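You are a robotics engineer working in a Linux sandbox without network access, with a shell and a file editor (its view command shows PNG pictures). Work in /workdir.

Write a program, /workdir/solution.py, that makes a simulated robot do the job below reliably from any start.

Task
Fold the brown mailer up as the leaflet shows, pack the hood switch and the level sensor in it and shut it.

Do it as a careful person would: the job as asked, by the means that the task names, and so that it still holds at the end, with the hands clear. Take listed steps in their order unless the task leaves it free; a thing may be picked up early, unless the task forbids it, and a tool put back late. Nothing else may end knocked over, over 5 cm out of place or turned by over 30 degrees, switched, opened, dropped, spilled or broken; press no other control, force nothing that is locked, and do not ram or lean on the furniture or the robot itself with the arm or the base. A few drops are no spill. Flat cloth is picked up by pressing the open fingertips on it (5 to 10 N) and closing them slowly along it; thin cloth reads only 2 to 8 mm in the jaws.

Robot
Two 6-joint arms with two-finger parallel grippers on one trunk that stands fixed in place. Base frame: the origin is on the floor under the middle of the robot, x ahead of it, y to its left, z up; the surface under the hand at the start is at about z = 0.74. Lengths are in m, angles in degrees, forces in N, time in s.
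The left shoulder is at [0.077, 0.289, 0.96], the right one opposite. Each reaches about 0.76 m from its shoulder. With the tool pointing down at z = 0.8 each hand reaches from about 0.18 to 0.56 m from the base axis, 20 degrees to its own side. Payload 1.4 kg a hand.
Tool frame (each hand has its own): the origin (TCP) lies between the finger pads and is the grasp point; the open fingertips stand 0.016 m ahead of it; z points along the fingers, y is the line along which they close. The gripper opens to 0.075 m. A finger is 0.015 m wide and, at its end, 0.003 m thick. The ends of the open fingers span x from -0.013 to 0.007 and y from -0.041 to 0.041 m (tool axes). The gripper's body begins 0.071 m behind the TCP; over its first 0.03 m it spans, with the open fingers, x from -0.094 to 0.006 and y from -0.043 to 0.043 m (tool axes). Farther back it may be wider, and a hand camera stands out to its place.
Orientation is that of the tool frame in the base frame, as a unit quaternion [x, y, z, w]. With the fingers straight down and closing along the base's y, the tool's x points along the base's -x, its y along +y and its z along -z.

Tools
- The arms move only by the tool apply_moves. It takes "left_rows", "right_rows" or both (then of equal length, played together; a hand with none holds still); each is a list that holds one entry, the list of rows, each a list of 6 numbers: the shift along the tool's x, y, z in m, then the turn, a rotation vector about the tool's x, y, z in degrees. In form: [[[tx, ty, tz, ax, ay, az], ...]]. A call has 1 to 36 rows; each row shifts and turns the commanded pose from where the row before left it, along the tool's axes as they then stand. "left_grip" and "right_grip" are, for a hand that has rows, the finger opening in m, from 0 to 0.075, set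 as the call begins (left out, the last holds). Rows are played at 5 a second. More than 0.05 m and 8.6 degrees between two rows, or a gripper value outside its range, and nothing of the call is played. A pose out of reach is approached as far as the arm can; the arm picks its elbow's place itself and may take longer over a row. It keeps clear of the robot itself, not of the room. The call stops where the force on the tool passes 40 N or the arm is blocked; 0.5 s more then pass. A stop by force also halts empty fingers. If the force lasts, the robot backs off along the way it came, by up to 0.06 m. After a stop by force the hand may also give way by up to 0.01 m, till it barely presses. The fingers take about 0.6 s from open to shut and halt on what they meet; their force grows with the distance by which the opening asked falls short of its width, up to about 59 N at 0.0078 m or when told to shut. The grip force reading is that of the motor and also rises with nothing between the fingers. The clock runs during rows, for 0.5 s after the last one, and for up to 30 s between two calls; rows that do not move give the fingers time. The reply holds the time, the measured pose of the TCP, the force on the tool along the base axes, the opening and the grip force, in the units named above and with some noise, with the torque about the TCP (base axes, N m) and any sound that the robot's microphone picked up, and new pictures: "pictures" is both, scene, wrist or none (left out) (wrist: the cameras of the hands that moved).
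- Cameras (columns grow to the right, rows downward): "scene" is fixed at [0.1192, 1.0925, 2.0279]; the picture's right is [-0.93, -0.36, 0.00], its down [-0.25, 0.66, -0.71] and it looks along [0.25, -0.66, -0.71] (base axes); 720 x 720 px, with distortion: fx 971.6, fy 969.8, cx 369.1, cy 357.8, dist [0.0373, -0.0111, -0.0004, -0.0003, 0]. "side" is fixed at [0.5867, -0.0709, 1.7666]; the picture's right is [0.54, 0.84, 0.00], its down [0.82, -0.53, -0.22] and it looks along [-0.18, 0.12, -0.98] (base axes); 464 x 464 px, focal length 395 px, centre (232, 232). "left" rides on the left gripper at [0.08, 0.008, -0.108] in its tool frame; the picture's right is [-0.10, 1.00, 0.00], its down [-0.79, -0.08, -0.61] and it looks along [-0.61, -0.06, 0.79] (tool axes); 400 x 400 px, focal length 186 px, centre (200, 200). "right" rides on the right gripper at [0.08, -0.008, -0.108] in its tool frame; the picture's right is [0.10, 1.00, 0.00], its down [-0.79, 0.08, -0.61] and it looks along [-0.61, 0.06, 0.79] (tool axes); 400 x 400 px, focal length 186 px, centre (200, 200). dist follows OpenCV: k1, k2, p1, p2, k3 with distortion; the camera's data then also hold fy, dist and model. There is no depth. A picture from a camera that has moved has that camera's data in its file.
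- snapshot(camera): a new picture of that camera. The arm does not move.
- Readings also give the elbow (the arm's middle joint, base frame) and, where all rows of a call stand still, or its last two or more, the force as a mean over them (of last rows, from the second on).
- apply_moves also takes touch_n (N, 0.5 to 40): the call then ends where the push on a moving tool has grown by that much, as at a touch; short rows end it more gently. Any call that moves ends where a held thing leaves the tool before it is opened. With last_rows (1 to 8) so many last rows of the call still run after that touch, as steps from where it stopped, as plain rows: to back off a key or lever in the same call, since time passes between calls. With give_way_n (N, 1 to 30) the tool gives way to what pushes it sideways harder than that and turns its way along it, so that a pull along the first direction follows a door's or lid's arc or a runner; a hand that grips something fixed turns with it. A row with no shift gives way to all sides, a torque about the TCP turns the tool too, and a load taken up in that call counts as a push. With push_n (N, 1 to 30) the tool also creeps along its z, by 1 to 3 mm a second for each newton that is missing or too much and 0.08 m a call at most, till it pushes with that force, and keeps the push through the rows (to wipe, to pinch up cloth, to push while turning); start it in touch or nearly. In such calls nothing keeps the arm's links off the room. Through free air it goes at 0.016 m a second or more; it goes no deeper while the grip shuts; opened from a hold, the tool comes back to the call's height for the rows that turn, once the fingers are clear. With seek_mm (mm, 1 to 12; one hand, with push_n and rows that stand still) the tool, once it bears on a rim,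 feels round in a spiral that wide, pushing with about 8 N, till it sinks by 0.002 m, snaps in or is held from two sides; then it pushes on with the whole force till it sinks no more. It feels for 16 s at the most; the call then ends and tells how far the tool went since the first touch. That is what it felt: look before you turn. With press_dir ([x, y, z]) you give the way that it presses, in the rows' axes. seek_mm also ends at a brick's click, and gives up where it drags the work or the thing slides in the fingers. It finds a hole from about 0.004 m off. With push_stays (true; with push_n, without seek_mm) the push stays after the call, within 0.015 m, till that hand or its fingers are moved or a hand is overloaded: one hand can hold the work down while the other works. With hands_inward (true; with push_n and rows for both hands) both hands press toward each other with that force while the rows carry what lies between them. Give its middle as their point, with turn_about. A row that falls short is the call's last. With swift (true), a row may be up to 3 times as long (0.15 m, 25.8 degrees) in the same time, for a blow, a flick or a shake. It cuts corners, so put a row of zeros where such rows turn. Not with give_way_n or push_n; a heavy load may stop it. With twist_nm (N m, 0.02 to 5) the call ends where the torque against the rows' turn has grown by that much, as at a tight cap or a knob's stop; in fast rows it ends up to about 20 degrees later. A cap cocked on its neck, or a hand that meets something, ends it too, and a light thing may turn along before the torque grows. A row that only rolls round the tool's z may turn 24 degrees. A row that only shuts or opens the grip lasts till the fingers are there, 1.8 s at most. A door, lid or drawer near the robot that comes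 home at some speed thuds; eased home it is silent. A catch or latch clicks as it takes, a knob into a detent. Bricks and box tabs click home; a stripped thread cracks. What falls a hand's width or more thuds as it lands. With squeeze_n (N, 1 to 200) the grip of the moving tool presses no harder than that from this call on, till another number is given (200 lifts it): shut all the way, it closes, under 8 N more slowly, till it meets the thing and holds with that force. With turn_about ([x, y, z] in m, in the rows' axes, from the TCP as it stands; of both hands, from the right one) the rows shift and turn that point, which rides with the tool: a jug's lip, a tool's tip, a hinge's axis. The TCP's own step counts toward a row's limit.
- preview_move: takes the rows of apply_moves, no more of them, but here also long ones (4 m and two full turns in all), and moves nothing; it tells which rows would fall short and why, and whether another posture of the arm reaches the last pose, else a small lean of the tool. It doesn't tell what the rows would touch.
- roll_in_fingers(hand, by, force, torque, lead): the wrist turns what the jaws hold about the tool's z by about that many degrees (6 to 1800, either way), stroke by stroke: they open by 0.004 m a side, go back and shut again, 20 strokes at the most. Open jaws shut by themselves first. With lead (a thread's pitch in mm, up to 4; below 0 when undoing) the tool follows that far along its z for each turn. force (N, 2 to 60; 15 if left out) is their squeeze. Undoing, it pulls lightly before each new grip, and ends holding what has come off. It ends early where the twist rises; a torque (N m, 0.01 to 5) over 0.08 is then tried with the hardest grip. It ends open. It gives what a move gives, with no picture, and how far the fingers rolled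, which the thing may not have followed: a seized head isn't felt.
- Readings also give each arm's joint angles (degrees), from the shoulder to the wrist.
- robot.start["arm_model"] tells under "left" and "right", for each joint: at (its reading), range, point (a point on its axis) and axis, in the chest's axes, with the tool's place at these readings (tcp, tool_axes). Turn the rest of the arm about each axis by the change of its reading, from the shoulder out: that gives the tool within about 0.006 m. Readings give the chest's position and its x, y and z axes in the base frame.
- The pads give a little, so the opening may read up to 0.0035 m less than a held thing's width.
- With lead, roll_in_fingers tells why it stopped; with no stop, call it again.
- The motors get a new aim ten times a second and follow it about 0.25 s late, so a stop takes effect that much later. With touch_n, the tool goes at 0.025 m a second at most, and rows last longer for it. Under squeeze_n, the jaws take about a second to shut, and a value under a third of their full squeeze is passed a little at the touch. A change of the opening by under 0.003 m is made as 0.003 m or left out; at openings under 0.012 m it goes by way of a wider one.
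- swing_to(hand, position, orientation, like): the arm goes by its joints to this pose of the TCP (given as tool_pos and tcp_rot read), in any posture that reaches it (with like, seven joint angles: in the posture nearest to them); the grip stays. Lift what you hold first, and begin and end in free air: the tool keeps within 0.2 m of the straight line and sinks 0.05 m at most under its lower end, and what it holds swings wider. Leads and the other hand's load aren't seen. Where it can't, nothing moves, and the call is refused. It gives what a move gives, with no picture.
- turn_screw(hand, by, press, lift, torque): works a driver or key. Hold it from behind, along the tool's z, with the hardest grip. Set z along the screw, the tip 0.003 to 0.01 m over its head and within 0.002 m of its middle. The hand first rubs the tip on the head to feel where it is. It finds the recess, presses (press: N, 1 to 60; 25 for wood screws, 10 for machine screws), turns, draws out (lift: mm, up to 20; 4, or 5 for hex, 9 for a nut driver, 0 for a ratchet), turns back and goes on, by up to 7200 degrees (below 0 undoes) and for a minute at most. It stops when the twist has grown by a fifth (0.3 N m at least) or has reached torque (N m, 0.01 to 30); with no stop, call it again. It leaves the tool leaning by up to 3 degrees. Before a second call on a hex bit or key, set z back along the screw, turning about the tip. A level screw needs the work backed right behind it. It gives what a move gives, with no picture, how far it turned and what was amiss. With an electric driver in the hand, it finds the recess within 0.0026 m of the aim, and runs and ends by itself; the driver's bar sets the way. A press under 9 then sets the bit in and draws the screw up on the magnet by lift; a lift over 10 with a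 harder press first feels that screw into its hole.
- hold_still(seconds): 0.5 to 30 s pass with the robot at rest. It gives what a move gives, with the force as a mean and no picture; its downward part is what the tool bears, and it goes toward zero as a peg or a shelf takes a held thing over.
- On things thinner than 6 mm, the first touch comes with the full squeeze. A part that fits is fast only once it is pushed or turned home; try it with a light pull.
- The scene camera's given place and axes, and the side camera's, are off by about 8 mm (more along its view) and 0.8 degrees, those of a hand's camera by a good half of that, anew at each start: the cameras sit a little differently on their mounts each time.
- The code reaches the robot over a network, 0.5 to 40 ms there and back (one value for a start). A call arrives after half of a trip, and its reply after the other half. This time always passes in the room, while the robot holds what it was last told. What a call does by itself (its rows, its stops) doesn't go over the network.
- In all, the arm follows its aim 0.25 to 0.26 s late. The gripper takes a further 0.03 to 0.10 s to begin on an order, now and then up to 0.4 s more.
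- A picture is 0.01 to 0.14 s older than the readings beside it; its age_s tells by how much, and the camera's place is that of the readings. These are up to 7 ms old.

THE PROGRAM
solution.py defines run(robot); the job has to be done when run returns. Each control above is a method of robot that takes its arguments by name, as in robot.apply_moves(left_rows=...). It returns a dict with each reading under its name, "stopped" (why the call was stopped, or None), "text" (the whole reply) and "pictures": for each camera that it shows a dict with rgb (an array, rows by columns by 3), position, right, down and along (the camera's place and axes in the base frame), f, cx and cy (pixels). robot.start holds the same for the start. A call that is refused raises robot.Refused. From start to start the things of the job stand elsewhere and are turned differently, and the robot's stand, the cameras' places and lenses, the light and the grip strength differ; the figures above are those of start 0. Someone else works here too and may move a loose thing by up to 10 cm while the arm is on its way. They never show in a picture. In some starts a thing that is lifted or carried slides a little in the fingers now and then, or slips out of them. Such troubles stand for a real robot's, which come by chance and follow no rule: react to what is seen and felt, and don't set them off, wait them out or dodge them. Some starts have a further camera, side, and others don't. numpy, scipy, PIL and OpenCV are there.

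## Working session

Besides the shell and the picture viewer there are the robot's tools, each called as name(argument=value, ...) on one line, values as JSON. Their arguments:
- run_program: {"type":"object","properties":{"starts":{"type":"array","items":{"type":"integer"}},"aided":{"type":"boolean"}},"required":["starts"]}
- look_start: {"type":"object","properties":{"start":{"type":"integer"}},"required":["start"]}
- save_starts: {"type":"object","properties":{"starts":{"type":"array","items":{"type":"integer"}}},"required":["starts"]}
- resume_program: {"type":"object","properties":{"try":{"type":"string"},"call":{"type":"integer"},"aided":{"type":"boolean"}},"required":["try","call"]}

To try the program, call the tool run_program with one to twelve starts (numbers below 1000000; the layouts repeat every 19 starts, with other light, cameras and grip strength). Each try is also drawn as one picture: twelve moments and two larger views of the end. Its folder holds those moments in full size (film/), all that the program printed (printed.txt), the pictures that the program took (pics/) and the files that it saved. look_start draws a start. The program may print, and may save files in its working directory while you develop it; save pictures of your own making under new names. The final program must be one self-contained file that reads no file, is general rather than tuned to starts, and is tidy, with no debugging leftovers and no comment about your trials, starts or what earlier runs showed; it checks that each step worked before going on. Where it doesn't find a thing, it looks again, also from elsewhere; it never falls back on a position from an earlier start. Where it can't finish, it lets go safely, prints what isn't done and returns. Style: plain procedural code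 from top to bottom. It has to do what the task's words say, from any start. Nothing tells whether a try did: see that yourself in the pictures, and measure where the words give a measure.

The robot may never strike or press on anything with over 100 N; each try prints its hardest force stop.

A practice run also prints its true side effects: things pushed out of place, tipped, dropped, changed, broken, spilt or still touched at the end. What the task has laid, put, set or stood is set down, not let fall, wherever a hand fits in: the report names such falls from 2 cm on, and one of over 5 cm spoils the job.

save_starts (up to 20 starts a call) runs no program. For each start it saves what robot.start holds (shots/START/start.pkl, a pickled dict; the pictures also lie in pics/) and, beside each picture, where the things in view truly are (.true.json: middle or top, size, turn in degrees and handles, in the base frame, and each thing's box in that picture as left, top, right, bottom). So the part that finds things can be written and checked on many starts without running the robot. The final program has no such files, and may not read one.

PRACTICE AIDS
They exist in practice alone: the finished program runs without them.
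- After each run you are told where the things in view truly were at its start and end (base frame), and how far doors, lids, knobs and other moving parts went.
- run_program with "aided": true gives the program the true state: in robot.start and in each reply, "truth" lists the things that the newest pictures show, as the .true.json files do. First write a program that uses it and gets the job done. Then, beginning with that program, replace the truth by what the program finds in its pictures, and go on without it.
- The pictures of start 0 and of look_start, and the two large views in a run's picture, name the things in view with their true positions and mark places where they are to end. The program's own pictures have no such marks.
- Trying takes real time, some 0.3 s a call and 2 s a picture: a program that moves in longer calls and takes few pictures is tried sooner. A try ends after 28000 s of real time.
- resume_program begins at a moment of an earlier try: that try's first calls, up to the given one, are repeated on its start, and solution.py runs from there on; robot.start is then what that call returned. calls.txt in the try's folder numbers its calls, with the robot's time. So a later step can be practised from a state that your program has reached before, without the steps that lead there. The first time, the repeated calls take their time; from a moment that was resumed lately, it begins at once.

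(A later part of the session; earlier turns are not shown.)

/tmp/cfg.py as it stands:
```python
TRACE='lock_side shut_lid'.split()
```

run_program(starts=[32,36,40,44,47,54,39,43], aided=true)

```text
start 32: the program ran to its end; ended at 385 s after 221 calls; force stops 0; side effects: returns box lid is still touched; returns box left dust is still touched; picture: runs/091_start32/film.png
truly, at the start (base frame, m): brown mailer middle [0.34, -0.037, 0.741], turned -93.0 degrees; hood switch middle [0.396, 0.359, 0.748], turned -58.0 degrees; brown mailer inside top [0.344, -0.037, 0.743], turned -93.0 degrees; level sensor middle [0.442, -0.24, 0.748], turned -94.0 degrees; brown mailer right wall top middle [0.332, -0.184, 0.741], turned to -0.0 degrees (shut 90.0, open 0.0); brown mailer right outer wall middle [0.334, -0.153, 0.741], turned to -0.0 degrees (shut 90.0, open 0.0); brown mailer right inner wall middle [0.331, -0.214, 0.741], turned to -0.0 degrees (shut 90.0, open 0.0); brown mailer right back ear middle [0.409, -0.147, 0.741], turned to 0.0 degrees (shut 90.0, open 0.0); brown mailer right front ear middle [0.259, -0.139, 0.741], turned to -0.0 degrees (shut 90.0, open 0.0); brown mailer right lid wing middle [0.486, -0.142, 0.741], turned to 0.0 degrees (shut 90.0, open 0.0); brown mailer back wall middle [0.417, -0.041, 0.741], turned to -0.0 degrees (shut 90.0, open 0.0); brown mailer front wall middle [0.264, -0.033, 0.741], turned to 0.0 degrees (shut 90.0, open 0.0); brown mailer left inner wall middle [0.349, 0.139, 0.741], turned to -0.0 degrees (shut 90.0, open 0.0); brown mailer left wall top middle [0.348, 0.11, 0.741], turned to -0.0 degrees (shut 90.0, open 0.0); brown mailer left front ear middle [0.271, 0.073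, 0.741], turned to -0.0 degrees (shut 90.0, open 0.0); brown mailer left outer wall middle [0.346, 0.079, 0.741], turned to -0.0 degrees (shut 90.0, open 0.0)
truly, at the end (base frame, m): brown mailer middle [0.421, 0.049, 0.742], turned -83.0 degrees; hood switch middle [0.384, 0.483, 0.748], turned -38.0 degrees; brown mailer inside top [0.425, 0.049, 0.743], turned -83.0 degrees; level sensor middle [0.36, -0.475, 0.748], turned -154.0 degrees; brown mailer left lid wing middle [0.457, 0.15, 0.844], turned to -1.6 degrees (shut 90.0, open 0.0); brown mailer left back ear middle [0.438, 0.133, 0.767], turned to 97.0 degrees (shut 90.0, open 0.0); brown mailer lid middle [0.468, 0.054, 0.844], turned to -0.9 degrees (shut 90.0, open 0.0); brown mailer left front ear middle [0.382, 0.131, 0.769], turned to 85.9 degrees (shut 90.0, open 0.0); brown mailer back wall middle [0.469, 0.054, 0.769], turned to 91.5 degrees (shut 90.0, open 0.0); brown mailer left outer wall middle [0.407, 0.164, 0.742], turned to 0.9 degrees (shut 90.0, open 0.0); brown mailer left wall top middle [0.404, 0.194, 0.742], turned to 0.2 degrees (shut 90.0, open 0.0); brown mailer tuck flap middle [0.467, 0.054, 0.915], turned to -0.0 degrees (shut 90.0, open 0.0); brown mailer right lid wing middle [0.479, -0.042, 0.844], turned to -1.4 degrees (shut 90.0, open 0.0); brown mailer left inner wall middle [0.4, 0.224, 0.743], turned to 0.0 degrees (shut 90.0, open 0.0); brown mailer front wall middle [0.371, 0.043, 0.769], turned to 86.7 degrees (shut 90.0, open 0.0); brown mailer right wall top middle [0.435, -0.073, 0.788], turned to 42.5 degrees (shut 90.0, open 0.0)
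truly, parts that move: brown mailer right wall top turns from 90 (shut) to 0 (open) degrees: -0 at the start, -0 to 83.4 on the way, 42.5 at the end; brown mailer right outer wall turns from 90 (shut) to 0 (open) degrees: -0 at the start, -0 to 90.4 on the way, 51.8 at the end; brown mailer right inner wall turns from 90 (shut) to 0 (open) degrees: -0 at the start, -0 to 111.5 on the way, 66 at the end; brown mailer right back ear turns from 90 (shut) to 0 (open) degrees: 0 at the start, -29.2 to 172 on the way, 89.3 at the end; brown mailer right front ear turns from 90 (shut) to 0 (open) degrees: -0 at the start, -28.5 to 166.1 on the way, 89.5 at the end; brown mailer right lid wing turns from 90 (shut) to 0 (open) degrees: 0 at the start, -4.5 to 0.1 on the way, -1.4 at the end; brown mailer back wall turns from 90 (shut) to 0 (open) degrees: -0 at the start, -0 to 147.3 on the way, 91.5 at the end; brown mailer front wall turns from 90 (shut) to 0 (open) degrees: 0 at the start, 0 to 92.9 on the way, 86.7 at the end
TROUBLE side1 side

start 36: the program ran to its end; ended at 84 s after 57 calls; force stops 0; side effects: none; picture: runs/091_start36/film.png
truly, at the start (base frame, m): brown mailer middle [0.246, 0.059, 0.741], turned -80.0 degrees; hood switch middle [0.269, 0.34, 0.748], turned -92.0 degrees; brown mailer inside top [0.25, 0.059, 0.743], turned -80.0 degrees; level sensor middle [0.395, -0.221, 0.748], turned -101.0 degrees; brown mailer right back ear middle [0.338, -0.033, 0.741], turned to 0.0 degrees (shut 90.0, open 0.0); brown mailer right wall top middle [0.271, -0.086, 0.741], turned to -0.0 degrees (shut 90.0, open 0.0); brown mailer right inner wall middle [0.277, -0.116, 0.741], turned to -0.0 degrees (shut 90.0,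 open 0.0); brown mailer right outer wall middle [0.266, -0.056, 0.741], turned to -0.0 degrees (shut 90.0, open 0.0); brown mailer right lid wing middle [0.412, -0.011, 0.741], turned to 0.0 degrees (shut 90.0, open 0.0); brown mailer right front ear middle [0.19, -0.059, 0.741], turned to -0.0 degrees (shut 90.0, open 0.0); brown mailer back wall middle [0.322, 0.072, 0.741], turned to -0.0 degrees (shut 90.0, open 0.0); brown mailer left back ear middle [0.302, 0.176, 0.741], turned to 0.0 degrees (shut 90.0, open 0.0); brown mailer left lid wing middle [0.379, 0.18, 0.741], turned to 0.0 degrees (shut 90.0, open 0.0); brown mailer lid middle [0.395, 0.085, 0.741], turned to -0.0 degrees (shut 90.0, open 0.0); brown mailer left wall top middle [0.221, 0.203, 0.741], turned to -0.0 degrees (shut 90.0, open 0.0); brown mailer left inner wall middle [0.216, 0.233, 0.741], turned to -0.0 degrees (shut 90.0, open 0.0)
truly, at the end (base frame, m): brown mailer middle [0.314, -0.075, 0.742], turned -94.0 degrees; hood switch middle [0.383, 0.474, 0.748], turned -76.0 degrees; brown mailer inside top [0.318, -0.075, 0.743], turned -94.0 degrees; level sensor middle [0.337, -0.473, 0.748], turned -110.0 degrees; brown mailer right wall top middle [0.305, -0.222, 0.742], turned to 0.1 degrees (shut 90.0, open 0.0); brown mailer left wall top middle [0.324, 0.071, 0.742], turned to 0.1 degrees (shut 90.0, open 0.0); brown mailer right front ear middle [0.233, -0.176, 0.742], turned to 0.0 degrees (shut 90.0, open 0.0); brown mailer left front ear middle [0.246, 0.036, 0.742], turned to 0.0 degrees (shut 90.0, open 0.0); brown mailer right outer wall middle [0.307, -0.191, 0.742], turned to -0.0 degrees (shut 90.0, open 0.0); brown mailer left outer wall middle [0.322, 0.041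, 0.742], turned to -0.0 degrees (shut 90.0, open 0.0); brown mailer right inner wall middle [0.303, -0.252, 0.742], turned to 0.0 degrees (shut 90.0, open 0.0); brown mailer left inner wall middle [0.326, 0.101, 0.742], turned to -0.0 degrees (shut 90.0, open 0.0); brown mailer right back ear middle [0.382, -0.186, 0.742], turned to 0.0 degrees (shut 90.0, open 0.0); brown mailer left back ear middle [0.396, 0.026, 0.742], turned to 0.0 degrees (shut 90.0, open 0.0); brown mailer front wall middle [0.238, -0.07, 0.742], turned to 0.0 degrees (shut 90.0, open 0.0); brown mailer back wall middle [0.391, -0.08, 0.742], turned to 0.0 degrees (shut 90.0, open 0.0)
truly, parts that move: brown mailer right back ear turns from 90 (shut) to 0 (open) degrees: 0 at the start, 0 to 0 on the way, 0 at the end; brown mailer right wall top turns from 90 (shut) to 0 (open) degrees: -0 at the start, -0 to 0.1 on the way, 0.1 at the end; brown mailer right inner wall turns from 90 (shut) to 0 (open) degrees: -0 at the start, -0 to -0 on the way, 0 at the end; brown mailer right outer wall turns from 90 (shut) to 0 (open) degrees: -0 at the start, -0 to -0 on the way, -0 at the end; brown mailer right lid wing turns from 90 (shut) to 0 (open) degrees: 0 at the start, 0 to 0 on the way, 0 at the end; brown mailer right front ear turns from 90 (shut) to 0 (open) degrees: -0 at the start, -0 to -0 on the way, 0 at the end; brown mailer back wall turns from 90 (shut) to 0 (open) degrees: -0 at the start, -0 to -0 on the way, 0 at the end; brown mailer left back ear turns from 90 (shut) to 0 (open) degrees: 0 at the start, 0 to 0 on the way, 0 at the end
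TROUBLE lay a pose was out of reach

start 40: the program ran to its end; ended at 142 s after 94 calls; force stops 0; side effects: none; picture: runs/091_start40/film.png
truly, at the start (base frame, m): brown mailer middle [0.433, -0.058, 0.741], turned -134.0 degrees; hood switch middle [0.63, 0.282, 0.748], turned -123.0 degrees; brown mailer inside top [0.436, -0.061, 0.743], turned -134.0 degrees; level sensor middle [0.444, -0.333, 0.748], turned -134.0 degrees; brown mailer right wall top middle [0.331, -0.164, 0.741], turned to -0.0 degrees (shut 90.0, open 0.0); brown mailer right outer wall middle [0.353, -0.142, 0.741], turned to -0.0 degrees (shut 90.0, open 0.0); brown mailer right inner wall middle [0.31, -0.185, 0.741], turned to -0.0 degrees (shut 90.0, open 0.0); brown mailer right back ear middle [0.413, -0.187, 0.741], turned to 0.0 degrees (shut 90.0, open 0.0); brown mailer right front ear middle [0.306, -0.082, 0.741], turned to -0.0 degrees (shut 90.0, open 0.0); brown mailer right lid wing middle [0.475, -0.233, 0.741], turned to 0.0 degrees (shut 90.0, open 0.0); brown mailer back wall middle [0.488, -0.112, 0.741], turned to -0.0 degrees (shut 90.0, open 0.0); brown mailer front wall middle [0.379, -0.005, 0.741], turned to 0.0 degrees (shut 90.0, open 0.0); brown mailer lid middle [0.542, -0.164, 0.741], turned to -0.0 degrees (shut 90.0, open 0.0); brown mailer left front ear middle [0.453, 0.07, 0.741], turned to -0.0 degrees (shut 90.0, open 0.0); brown mailer tuck flap middle [0.593, -0.213, 0.741], turned to -0.0 degrees (shut 90.0, open 0.0); brown mailer left back ear middle [0.561, -0.034, 0.741], turned to 0.0 degrees (shut 90.0, open 0.0)
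truly, at the end (base frame, m): brown mailer middle [0.369, -0.083, 0.742], turned -95.0 degrees; hood switch middle [0.513, 0.485, 0.748], turned -143.0 degrees; brown mailer inside top [0.373, -0.083, 0.743], turned -95.0 degrees; level sensor middle [0.408, -0.472, 0.748], turned -161.0 degrees; brown mailer right inner wall middle [0.355, -0.259, 0.742], turned to -0.0 degrees (shut 90.0, open 0.0); brown mailer right wall top middle [0.358, -0.229, 0.742], turned to 0.1 degrees (shut 90.0, open 0.0); brown mailer left inner wall middle [0.383, 0.094, 0.742], turned to -0.0 degrees (shut 90.0, open 0.0); brown mailer left wall top middle [0.381, 0.064, 0.742], turned to 0.1 degrees (shut 90.0, open 0.0); brown mailer right outer wall middle [0.36, -0.198, 0.742], turned to 0.0 degrees (shut 90.0, open 0.0); brown mailer left outer wall middle [0.378, 0.033, 0.741], turned to -0.0 degrees (shut 90.0, open 0.0); brown mailer left front ear middle [0.303, 0.029, 0.742], turned to 0.1 degrees (shut 90.0, open 0.0); brown mailer right front ear middle [0.286, -0.182, 0.742], turned to 0.0 degrees (shut 90.0, open 0.0); brown mailer right back ear middle [0.434, -0.194, 0.751], turned to 0.0 degrees (shut 90.0, open 0.0); brown mailer left back ear middle [0.449, 0.017, 0.755], turned to 12.3 degrees (shut 90.0, open 0.0); brown mailer right lid wing middle [0.506, -0.19, 0.779], turned to 0.0 degrees (shut 90.0, open 0.0); brown mailer left lid wing middle [0.521, 0.003, 0.779], turned to 0.1 degrees (shut 90.0, open 0.0)
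truly, parts that move: brown mailer right wall top turns from 90 (shut) to 0 (open) degrees: -0 at the start, -0 to 0.1 on the way, 0.1 at the end; brown mailer right outer wall turns from 90 (shut) to 0 (open) degrees: -0 at the start, -0 to -0 on the way, 0 at the end; brown mailer right inner wall turns from 90 (shut) to 0 (open) degrees: -0 at the start, -0 to -0 on the way, -0 at the end; brown mailer right back ear turns from 90 (shut) to 0 (open) degrees: 0 at the start, 0 to 0 on the way, 0 at the end; brown mailer right front ear turns from 90 (shut) to 0 (open) degrees: -0 at the start, -0 to -0 on the way, 0 at the end; brown mailer right lid wing turns from 90 (shut) to 0 (open) degrees: 0 at the start, 0 to 0 on the way, 0 at the end; brown mailer back wall turns from 90 (shut) to 0 (open) degrees: -0 at the start, -0 to 47.5 on the way, 21.5 at the end; brown mailer front wall turns from 90 (shut) to 0 (open) degrees: 0 at the start, 0 to 0 on the way, 0 at the end
TROUBLE back the left hand cannot reach a pose

start 44: the program ran to its end; ended at 136 s after 89 calls; force stops 0; side effects: none; picture: runs/091_start44/film.png
truly, at the start (base frame, m): brown mailer middle [0.443, 0.048, 0.741], turned -52.0 degrees; hood switch middle [0.443, 0.412, 0.748], turned -104.0 degrees; brown mailer inside top [0.446, 0.05, 0.743], turned -52.0 degrees; level sensor middle [0.597, -0.2, 0.748], turned -77.0 degrees; brown mailer left wall top middle [0.352, 0.163, 0.741], turned to -0.0 degrees (shut 90.0, open 0.0); brown mailer left inner wall middle [0.334, 0.187, 0.741], turned to -0.0 degrees (shut 90.0, open 0.0); brown mailer left back ear middle [0.437, 0.178, 0.741], turned to 0.0 degrees (shut 90.0, open 0.0); brown mailer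 left outer wall middle [0.372, 0.139, 0.741], turned to -0.0 degrees (shut 90.0, open 0.0); brown mailer left lid wing middle [0.503, 0.218, 0.741], turned to 0.0 degrees (shut 90.0, open 0.0); brown mailer left front ear middle [0.319, 0.085, 0.741], turned to -0.0 degrees (shut 90.0, open 0.0); brown mailer back wall middle [0.504, 0.095, 0.741], turned to -0.0 degrees (shut 90.0, open 0.0); brown mailer lid middle [0.562, 0.142, 0.741], turned to -0.0 degrees (shut 90.0, open 0.0); brown mailer front wall middle [0.383, 0.001, 0.741], turned to 0.0 degrees (shut 90.0, open 0.0); brown mailer tuck flap middle [0.618, 0.186, 0.741], turned to -0.0 degrees (shut 90.0, open 0.0); brown mailer right back ear middle [0.568, 0.011, 0.741], turned to 0.0 degrees (shut 90.0, open 0.0); brown mailer right lid wing middle [0.622, 0.066, 0.741], turned to 0.0 degrees (shut 90.0, open 0.0)
truly, at the end (base frame, m): brown mailer middle [0.353, 0.091, 0.741], turned -83.0 degrees; hood switch middle [0.398, 0.478, 0.748], turned -85.0 degrees; brown mailer inside top [0.357, 0.092, 0.743], turned -83.0 degrees; level sensor middle [0.5, -0.467, 0.748], turned -41.0 degrees; brown mailer right inner wall middle [0.375, -0.084, 0.742], turned to -0.0 degrees (shut 90.0, open 0.0); brown mailer right wall top middle [0.372, -0.055, 0.742], turned to 0.1 degrees (shut 90.0, open 0.0); brown mailer left inner wall middle [0.332, 0.267, 0.742], turned to -0.0 degrees (shut 90.0, open 0.0); brown mailer left wall top middle [0.335, 0.237, 0.742], turned to 0.1 degrees (shut 90.0, open 0.0); brown mailer right outer wall middle [0.368, -0.024, 0.741], turned to -0.0 degrees (shut 90.0, open 0.0); brown mailer left outer wall middle [0.339, 0.206, 0.741], turned to 0.0 degrees (shut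 90.0, open 0.0); brown mailer right front ear middle [0.292, -0.023, 0.742], turned to 0.0 degrees (shut 90.0, open 0.0); brown mailer right back ear middle [0.437, -0.005, 0.756], turned to 13.4 degrees (shut 90.0, open 0.0); brown mailer left back ear middle [0.413, 0.205, 0.751], turned to 0.0 degrees (shut 90.0, open 0.0); brown mailer left front ear middle [0.266, 0.187, 0.742], turned to 0.0 degrees (shut 90.0, open 0.0); brown mailer left lid wing middle [0.485, 0.205, 0.779], turned to 0.0 degrees (shut 90.0, open 0.0); brown mailer right lid wing middle [0.509, 0.013, 0.779], turned to 0.2 degrees (shut 90.0, open 0.0)
truly, parts that move: brown mailer left wall top turns from 90 (shut) to 0 (open) degrees: -0 at the start, -0 to 0.1 on the way, 0.1 at the end; brown mailer left inner wall turns from 90 (shut) to 0 (open) degrees: -0 at the start, -0 to -0 on the way, -0 at the end; brown mailer left back ear turns from 90 (shut) to 0 (open) degrees: 0 at the start, 0 to 0 on the way, 0 at the end; brown mailer left outer wall turns from 90 (shut) to 0 (open) degrees: -0 at the start, -0 to -0 on the way, 0 at the end; brown mailer left lid wing turns from 90 (shut) to 0 (open) degrees: 0 at the start, 0 to 0 on the way, 0 at the end; brown mailer left front ear turns from 90 (shut) to 0 (open) degrees: -0 at the start, -0 to -0 on the way, 0 at the end; brown mailer back wall turns from 90 (shut) to 0 (open) degrees: -0 at the start, -0 to 47 on the way, 21.7 at the end; brown mailer lid turns from 90 (shut) to 0 (open) degrees: -0 at the start, -0 to 0.1 on the way, 0 at the end
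TROUBLE back the right hand cannot reach a pose

start 47: the program ran to its end; ended at 147 s after 97 calls; force stops 0; side effects: none; picture: runs/091_start47/film.png
truly, at the start (base frame, m): brown mailer middle [0.463, -0.087, 0.741], turned -104.0 degrees; hood switch middle [0.57, 0.149, 0.748], turned -113.0 degrees; brown mailer inside top [0.467, -0.088, 0.743], turned -104.0 degrees; level sensor middle [0.437, -0.504, 0.748], turned -78.0 degrees; brown mailer right inner wall middle [0.421, -0.259, 0.741], turned to -0.0 degrees (shut 90.0, open 0.0); brown mailer left inner wall middle [0.504, 0.085, 0.741], turned to -0.0 degrees (shut 90.0, open 0.0); brown mailer right wall top middle [0.428, -0.23, 0.741], turned to -0.0 degrees (shut 90.0, open 0.0)
truly, at the end (base frame, m): brown mailer middle [0.36, -0.081, 0.742], turned -97.0 degrees; hood switch middle [0.461, 0.449, 0.748], turned -52.0 degrees; brown mailer inside top [0.364, -0.082, 0.743], turned -97.0 degrees; level sensor middle [0.437, -0.504, 0.748], turned -78.0 degrees; brown mailer right inner wall middle [0.338, -0.257, 0.742], turned to -0.0 degrees (shut 90.0, open 0.0); brown mailer right wall top middle [0.342, -0.227, 0.742], turned to 0.1 degrees (shut 90.0, open 0.0); brown mailer left inner wall middle [0.381, 0.094, 0.742], turned to -0.0 degrees (shut 90.0, open 0.0); brown mailer left wall top middle [0.378, 0.064, 0.742], turned to 0.1 degrees (shut 90.0, open 0.0); brown mailer right outer wall middle [0.346, -0.196, 0.742], turned to 0.0 degrees (shut 90.0, open 0.0); brown mailer left outer wall middle [0.374, 0.034, 0.742], turned to 0.0 degrees (shut 90.0, open 0.0); brown mailer left front ear middle [0.298, 0.033, 0.742], turned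 to 0.0 degrees (shut 90.0, open 0.0); brown mailer right back ear middle [0.42, -0.196, 0.751], turned to 0.0 degrees (shut 90.0, open 0.0); brown mailer left back ear middle [0.443, 0.015, 0.756], turned to 15.3 degrees (shut 90.0, open 0.0); brown mailer right front ear middle [0.273, -0.178, 0.742], turned to 0.0 degrees (shut 90.0, open 0.0); brown mailer right lid wing middle [0.491, -0.195, 0.78], turned to 0.0 degrees (shut 90.0, open 0.0); brown mailer left lid wing middle [0.515, -0.003, 0.78], turned to 0.2 degrees (shut 90.0, open 0.0)
truly, parts that move: brown mailer right inner wall turns from 90 (shut) to 0 (open) degrees: -0 at the start, -0 to -0 on the way, -0 at the end; brown mailer left inner wall turns from 90 (shut) to 0 (open) degrees: -0 at the start, -0 to -0 on the way, -0 at the end; brown mailer right wall top turns from 90 (shut) to 0 (open) degrees: -0 at the start, -0 to 0.1 on the way, 0.1 at the end; brown mailer right front ear turns from 90 (shut) to 0 (open) degrees: -0 at the start, -0 to -0 on the way, 0 at the end; brown mailer right outer wall turns from 90 (shut) to 0 (open) degrees: -0 at the start, -0 to -0 on the way, 0 at the end; brown mailer front wall turns from 90 (shut) to 0 (open) degrees: 0 at the start, 0 to 0 on the way, 0 at the end; brown mailer left front ear turns from 90 (shut) to 0 (open) degrees: -0 at the start, -0 to -0 on the way, 0 at the end; brown mailer right back ear turns from 90 (shut) to 0 (open) degrees: 0 at the start, 0 to 0 on the way, 0 at the end
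TROUBLE back the left hand cannot reach a pose

start 54: the program ran to its end; ended at 71 s after 49 calls; force stops 0; side effects: none; picture: runs/091_start54/film.png
truly, at the start (base frame, m): brown mailer middle [0.26, 0.023, 0.741], turned -101.0 degrees; hood switch middle [0.403, 0.282, 0.748], turned -93.0 degrees; brown mailer inside top [0.264, 0.023, 0.743], turned -101.0 degrees; level sensor middle [0.275, -0.333, 0.748], turned -116.0 degrees; brown mailer right lid wing middle [0.391, -0.1, 0.741], turned to 0.0 degrees (shut 90.0, open 0.0); brown mailer right back ear middle [0.314, -0.095, 0.741], turned to 0.0 degrees (shut 90.0, open 0.0); brown mailer right wall top middle [0.233, -0.121, 0.741], turned to -0.0 degrees (shut 90.0, open 0.0); brown mailer right inner wall middle [0.227, -0.15, 0.741], turned to -0.0 degrees (shut 90.0, open 0.0); brown mailer right outer wall middle [0.238, -0.091, 0.741], turned to -0.0 degrees (shut 90.0, open 0.0); brown mailer lid middle [0.409, -0.005, 0.741], turned to -0.0 degrees (shut 90.0, open 0.0); brown mailer back wall middle [0.335, 0.009, 0.741], turned to -0.0 degrees (shut 90.0, open 0.0); brown mailer left outer wall middle [0.282, 0.137, 0.741], turned to -0.0 degrees (shut 90.0, open 0.0); brown mailer left front ear middle [0.206, 0.142, 0.741], turned to -0.0 degrees (shut 90.0, open 0.0); brown mailer front wall middle [0.185, 0.038, 0.741], turned to 0.0 degrees (shut 90.0, open 0.0); brown mailer tuck flap middle [0.479, -0.018, 0.741], turned to -0.0 degrees (shut 90.0, open 0.0); brown mailer left wall top middle [0.287, 0.168, 0.741], turned to -0.0 degrees (shut 90.0, open 0.0)
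truly, at the end (base frame, m): brown mailer middle [0.313, 0.076, 0.741], turned -85.0 degrees; hood switch middle [0.376, 0.486, 0.748], turned -38.0 degrees; brown mailer inside top [0.317, 0.076, 0.743], turned -85.0 degrees; level sensor middle [0.376, -0.465, 0.748], turned -129.0 degrees; brown mailer left wall top middle [0.301, 0.222, 0.742], turned to 0.0 degrees (shut 90.0, open 0.0); brown mailer left inner wall middle [0.298, 0.252, 0.742], turned to -0.0 degrees (shut 90.0, open 0.0); brown mailer right wall top middle [0.325, -0.071, 0.742], turned to -0.0 degrees (shut 90.0, open 0.0); brown mailer left outer wall middle [0.303, 0.191, 0.742], turned to 0.0 degrees (shut 90.0, open 0.0); brown mailer left front ear middle [0.229, 0.175, 0.742], turned to 0.0 degrees (shut 90.0, open 0.0); brown mailer right front ear middle [0.247, -0.036, 0.742], turned to 0.0 degrees (shut 90.0, open 0.0); brown mailer right outer wall middle [0.322, -0.04, 0.742], turned to 0.0 degrees (shut 90.0, open 0.0); brown mailer right inner wall middle [0.327, -0.101, 0.742], turned to -0.0 degrees (shut 90.0, open 0.0); brown mailer left back ear middle [0.379, 0.188, 0.741], turned to -0.0 degrees (shut 90.0, open 0.0); brown mailer right back ear middle [0.396, -0.024, 0.741], turned to -0.0 degrees (shut 90.0, open 0.0); brown mailer front wall middle [0.237, 0.069, 0.742], turned to 0.0 degrees (shut 90.0, open 0.0); brown mailer back wall middle [0.389, 0.082, 0.742], turned to 0.0 degrees (shut 90.0, open 0.0)
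truly, parts that move: brown mailer right lid wing turns from 90 (shut) to 0 (open) degrees: 0 at the start, 0 to 0 on the way, 0 at the end; brown mailer right back ear turns from 90 (shut) to 0 (open) degrees: 0 at the start, 0 to 0 on the way, -0 at the end; brown mailer right wall top turns from 90 (shut) to 0 (open) degrees: -0 at the start, -0 to -0 on the way, -0 at the end; brown mailer right inner wall turns from 90 (shut) to 0 (open) degrees: -0 at the start, -0 to -0 on the way, -0 at the end; brown mailer right outer wall turns from 90 (shut) to 0 (open) degrees: -0 at the start, -0 to -0 on the way, 0 at the end; brown mailer lid turns from 90 (shut) to 0 (open) degrees: -0 at the start, -0 to -0 on the way, 0 at the end; brown mailer back wall turns from 90 (shut) to 0 (open) degrees: -0 at the start, -0 to -0 on the way, 0 at the end; brown mailer left outer wall turns from 90 (shut) to 0 (open) degrees: -0 at the start, -0 to -0 on the way, 0 at the end
TROUBLE lay a pose was out of reach

start 39: the program ran to its end; ended at 110 s after 71 calls; force stops 0; side effects: none; picture: runs/091_start39/film.png
truly, at the start (base frame, m): brown mailer middle [0.371, -0.105, 0.741], turned -101.0 degrees; hood switch middle [0.504, 0.081, 0.748], turned -116.0 degrees; brown mailer inside top [0.375, -0.106, 0.743], turned -101.0 degrees; level sensor middle [0.373, -0.487, 0.748], turned -95.0 degrees; brown mailer right wall top middle [0.343, -0.249, 0.741], turned to -0.0 degrees (shut 90.0, open 0.0); brown mailer right inner wall middle [0.337, -0.278, 0.741], turned to -0.0 degrees (shut 90.0, open 0.0); brown mailer right outer wall middle [0.349, -0.219, 0.741], turned to -0.0 degrees (shut 90.0, open 0.0); brown mailer right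 front ear middle [0.277, -0.194, 0.741], turned to -0.0 degrees (shut 90.0, open 0.0); brown mailer right back ear middle [0.424, -0.224, 0.741], turned to 0.0 degrees (shut 90.0, open 0.0); brown mailer front wall middle [0.297, -0.09, 0.741], turned to 0.0 degrees (shut 90.0, open 0.0); brown mailer back wall middle [0.447, -0.12, 0.741], turned to -0.0 degrees (shut 90.0, open 0.0); brown mailer right lid wing middle [0.501, -0.229, 0.741], turned to 0.0 degrees (shut 90.0, open 0.0); brown mailer lid middle [0.52, -0.134, 0.741], turned to -0.0 degrees (shut 90.0, open 0.0); brown mailer left front ear middle [0.319, 0.014, 0.741], turned to -0.0 degrees (shut 90.0, open 0.0); brown mailer left outer wall middle [0.394, 0.009, 0.741], turned to -0.0 degrees (shut 90.0, open 0.0); brown mailer left back ear middle [0.466, -0.015, 0.741], turned to 0.0 degrees (shut 90.0, open 0.0)
truly, at the end (base frame, m): brown mailer middle [0.333, -0.064, 0.742], turned -94.0 degrees; hood switch middle [0.431, 0.451, 0.748], turned -60.0 degrees; brown mailer inside top [0.337, -0.064, 0.743], turned -94.0 degrees; level sensor middle [0.373, -0.487, 0.748], turned -95.0 degrees; brown mailer right inner wall middle [0.321, -0.24, 0.742], turned to -0.0 degrees (shut 90.0, open 0.0); brown mailer left inner wall middle [0.345, 0.113, 0.742], turned to -0.0 degrees (shut 90.0, open 0.0); brown mailer right wall top middle [0.323, -0.21, 0.742], turned to 0.1 degrees (shut 90.0, open 0.0); brown mailer left wall top middle [0.343, 0.083, 0.742], turned to 0.1 degrees (shut 90.0, open 0.0); brown mailer right outer wall middle [0.325, -0.179, 0.742], turned to 0.0 degrees (shut 90.0, open 0.0); brown mailer left outer wall middle [0.341, 0.052, 0.742], turned to 0.0 degrees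 (shut 90.0, open 0.0); brown mailer left front ear middle [0.265, 0.047, 0.742], turned to 0.0 degrees (shut 90.0, open 0.0); brown mailer right back ear middle [0.398, -0.175, 0.751], turned to 0.0 degrees (shut 90.0, open 0.0); brown mailer left back ear middle [0.411, 0.037, 0.756], turned to 13.6 degrees (shut 90.0, open 0.0); brown mailer right front ear middle [0.251, -0.164, 0.742], turned to 0.0 degrees (shut 90.0, open 0.0); brown mailer right lid wing middle [0.47, -0.17, 0.78], turned to 0.0 degrees (shut 90.0, open 0.0); brown mailer left lid wing middle [0.483, 0.023, 0.78], turned to 0.1 degrees (shut 90.0, open 0.0)
truly, parts that move: brown mailer right wall top turns from 90 (shut) to 0 (open) degrees: -0 at the start, -0 to 0.1 on the way, 0.1 at the end; brown mailer right inner wall turns from 90 (shut) to 0 (open) degrees: -0 at the start, -0 to -0 on the way, -0 at the end; brown mailer right outer wall turns from 90 (shut) to 0 (open) degrees: -0 at the start, -0 to -0 on the way, 0 at the end; brown mailer right front ear turns from 90 (shut) to 0 (open) degrees: -0 at the start, -0 to -0 on the way, 0 at the end; brown mailer right back ear turns from 90 (shut) to 0 (open) degrees: 0 at the start, 0 to 0 on the way, 0 at the end; brown mailer front wall turns from 90 (shut) to 0 (open) degrees: 0 at the start, 0 to 0 on the way, 0 at the end; brown mailer back wall turns from 90 (shut) to 0 (open) degrees: -0 at the start, -0 to 48.1 on the way, 22 at the end; brown mailer right lid wing turns from 90 (shut) to 0 (open) degrees: 0 at the start, 0 to 0 on the way, 0 at the end
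TROUBLE back the left hand cannot reach a pose

start 43: the program ran to its end; ended at 126 s after 80 calls; force stops 0; side effects: none; picture: runs/091_start43/film.png
truly, at the start (base frame, m): brown mailer middle [0.377, 0.068, 0.741], turned -86.0 degrees; hood switch middle [0.514, 0.283, 0.748], turned -94.0 degrees; brown mailer inside top [0.381, 0.068, 0.743], turned -86.0 degrees; level sensor middle [0.358, -0.316, 0.748], turned -127.0 degrees; brown mailer right front ear middle [0.31, -0.043, 0.741], turned to -0.0 degrees (shut 90.0, open 0.0); brown mailer right wall top middle [0.387, -0.079, 0.741], turned to -0.0 degrees (shut 90.0, open 0.0); brown mailer right inner wall middle [0.389, -0.109, 0.741], turned to -0.0 degrees (shut 90.0, open 0.0); brown mailer right outer wall middle [0.385, -0.048, 0.741], turned to -0.0 degrees (shut 90.0, open 0.0); brown mailer front wall middle [0.301, 0.063, 0.741], turned to 0.0 degrees (shut 90.0, open 0.0); brown mailer right back ear middle [0.459, -0.033, 0.741], turned to 0.0 degrees (shut 90.0, open 0.0); brown mailer back wall middle [0.454, 0.073, 0.741], turned to -0.0 degrees (shut 90.0, open 0.0); brown mailer left inner wall middle [0.366, 0.244, 0.741], turned to -0.0 degrees (shut 90.0, open 0.0); brown mailer left front ear middle [0.295, 0.169, 0.741], turned to -0.0 degrees (shut 90.0, open 0.0); brown mailer right lid wing middle [0.535, -0.019, 0.741], turned to 0.0 degrees (shut 90.0, open 0.0); brown mailer left outer wall middle [0.37, 0.184, 0.741], turned to -0.0 degrees (shut 90.0, open 0.0); brown mailer left wall top middle [0.368, 0.214, 0.741], turned to -0.0 degrees (shut 90.0, open 0.0)
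truly, at the end (base frame, m): brown mailer middle [0.318, 0.086, 0.742], turned -87.0 degrees; hood switch middle [0.477, 0.477, 0.748], turned -72.0 degrees; brown mailer inside top [0.322, 0.087, 0.743], turned -87.0 degrees; level sensor middle [0.387, -0.472, 0.748], turned -102.0 degrees; brown mailer right back ear middle [0.398, -0.016, 0.744], turned to 6.9 degrees (shut 90.0, open 0.0); brown mailer right wall top middle [0.325, -0.06, 0.742], turned to 0.1 degrees (shut 90.0, open 0.0); brown mailer right outer wall middle [0.323, -0.029, 0.742], turned to 0.0 degrees (shut 90.0, open 0.0); brown mailer right inner wall middle [0.326, -0.09, 0.742], turned to -0.0 degrees (shut 90.0, open 0.0); brown mailer right lid wing middle [0.474, -0.003, 0.742], turned to 0.1 degrees (shut 90.0, open 0.0); brown mailer right front ear middle [0.248, -0.023, 0.742], turned to 0.0 degrees (shut 90.0, open 0.0); brown mailer back wall middle [0.395, 0.09, 0.742], turned to -0.0 degrees (shut 90.0, open 0.0); brown mailer lid middle [0.469, 0.093, 0.742], turned to 0.0 degrees (shut 90.0, open 0.0); brown mailer left wall top middle [0.311, 0.233, 0.742], turned to 0.1 degrees (shut 90.0, open 0.0); brown mailer left inner wall middle [0.31, 0.263, 0.742], turned to -0.0 degrees (shut 90.0, open 0.0); brown mailer left outer wall middle [0.313, 0.202, 0.742], turned to -0.0 degrees (shut 90.0, open 0.0); brown mailer left front ear middle [0.238, 0.189, 0.742], turned to 0.0 degrees (shut 90.0, open 0.0)
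truly, parts that move: brown mailer right front ear turns from 90 (shut) to 0 (open) degrees: -0 at the start, -0 to -0 on the way, 0 at the end; brown mailer right wall top turns from 90 (shut) to 0 (open) degrees: -0 at the start, -0 to 0.1 on the way, 0.1 at the end; brown mailer right inner wall turns from 90 (shut) to 0 (open) degrees: -0 at the start, -0 to -0 on the way, -0 at the end; brown mailer right outer wall turns from 90 (shut) to 0 (open) degrees: -0 at the start, -0 to 0.1 on the way, 0 at the end; brown mailer front wall turns from 90 (shut) to 0 (open) degrees: 0 at the start, 0 to 0 on the way, 0 at the end; brown mailer right back ear turns from 90 (shut) to 0 (open) degrees: 0 at the start, 0 to 39.1 on the way, 6.9 at the end; brown mailer back wall turns from 90 (shut) to 0 (open) degrees: -0 at the start, -0 to -0 on the way, -0 at the end; brown mailer left inner wall turns from 90 (shut) to 0 (open) degrees: -0 at the start, -0 to -0 on the way, -0 at the end
TROUBLE back the right hand did not get hold of the back ear
```

```bash
cd /workdir && ls && ls src dev && wc -l src/*.py dev/*.py && cat b.sh build.py
```

```text
b.sh
build.py
dev
my
pics
runs
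shots
solution.py
src
start0
dev:
dry.py
ed.py
hooks.py
m1.py
m_survey.py
off.py
prog.py
x1.py

src:
00_maths.py
10_arm.py
20_model.py
30_sight.py
40_calibrate.py
45_room.py
50_work.py
52_look.py
53_hold.py
55_plan.py
60_walls.py
65_sides.py
70_parts.py
75_lid.py
   110 src/00_maths.py
   234 src/10_arm.py
    61 src/20_model.py
   252 src/30_sight.py
    55 src/40_calibrate.py
    80 src/45_room.py
    60 src/50_work.py
    58 src/52_look.py
    76 src/53_hold.py
    79 src/55_plan.py
   159 src/60_walls.py
   142 src/65_sides.py
   124 src/70_parts.py
   114 src/75_lid.py
    38 dev/dry.py
    19 dev/ed.py
    48 dev/hooks.py
    69 dev/m1.py
    14 dev/m_survey.py
    30 dev/off.py
  1630 dev/prog.py
    23 dev/x1.py
  3475 total
#!/bin/bash
# b.sh [run/stage] [trace names] [last stage]
cd /workdir
{ echo "TRACE='$2'.split()"; [ -n "$1" ] && echo "FROM='${1%/*}/st/${1##*/}'"; [ -n "$3" ] && echo "STAGES=STAGES[:STAGES.index('$3')+1]"; echo "$4"; } > /tmp/cfg.py
python build.py dev/m1.py /tmp/cfg.py && python -c "
import pickle,sys,solution
if '$1': print('resume call',pickle.load(open('runs/${1%/*}/st/${1##*/}.pkl','rb'))[1])"
"""python build.py            -> final solution.py
   python build.py dev/x.py   -> solution.py with dev hooks and that main"""
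import sys,glob
parts=[open(f).read().rstrip('\n') for f in sorted(glob.glob('/workdir/src/[0-9]*.py'))]
final='\n\n\n'.join(parts)+'\n'
open('/workdir/dev/prog.py','w').write(final)
if len(sys.argv)>1 and sys.argv[1]=='lib': sys.exit()
extra=''.join('\n\n'+open(f).read() for f in (['/workdir/dev/hooks.py']+sys.argv[1:] if len(sys.argv)>1 else []))
open('/workdir/solution.py','w').write(final+extra)
```

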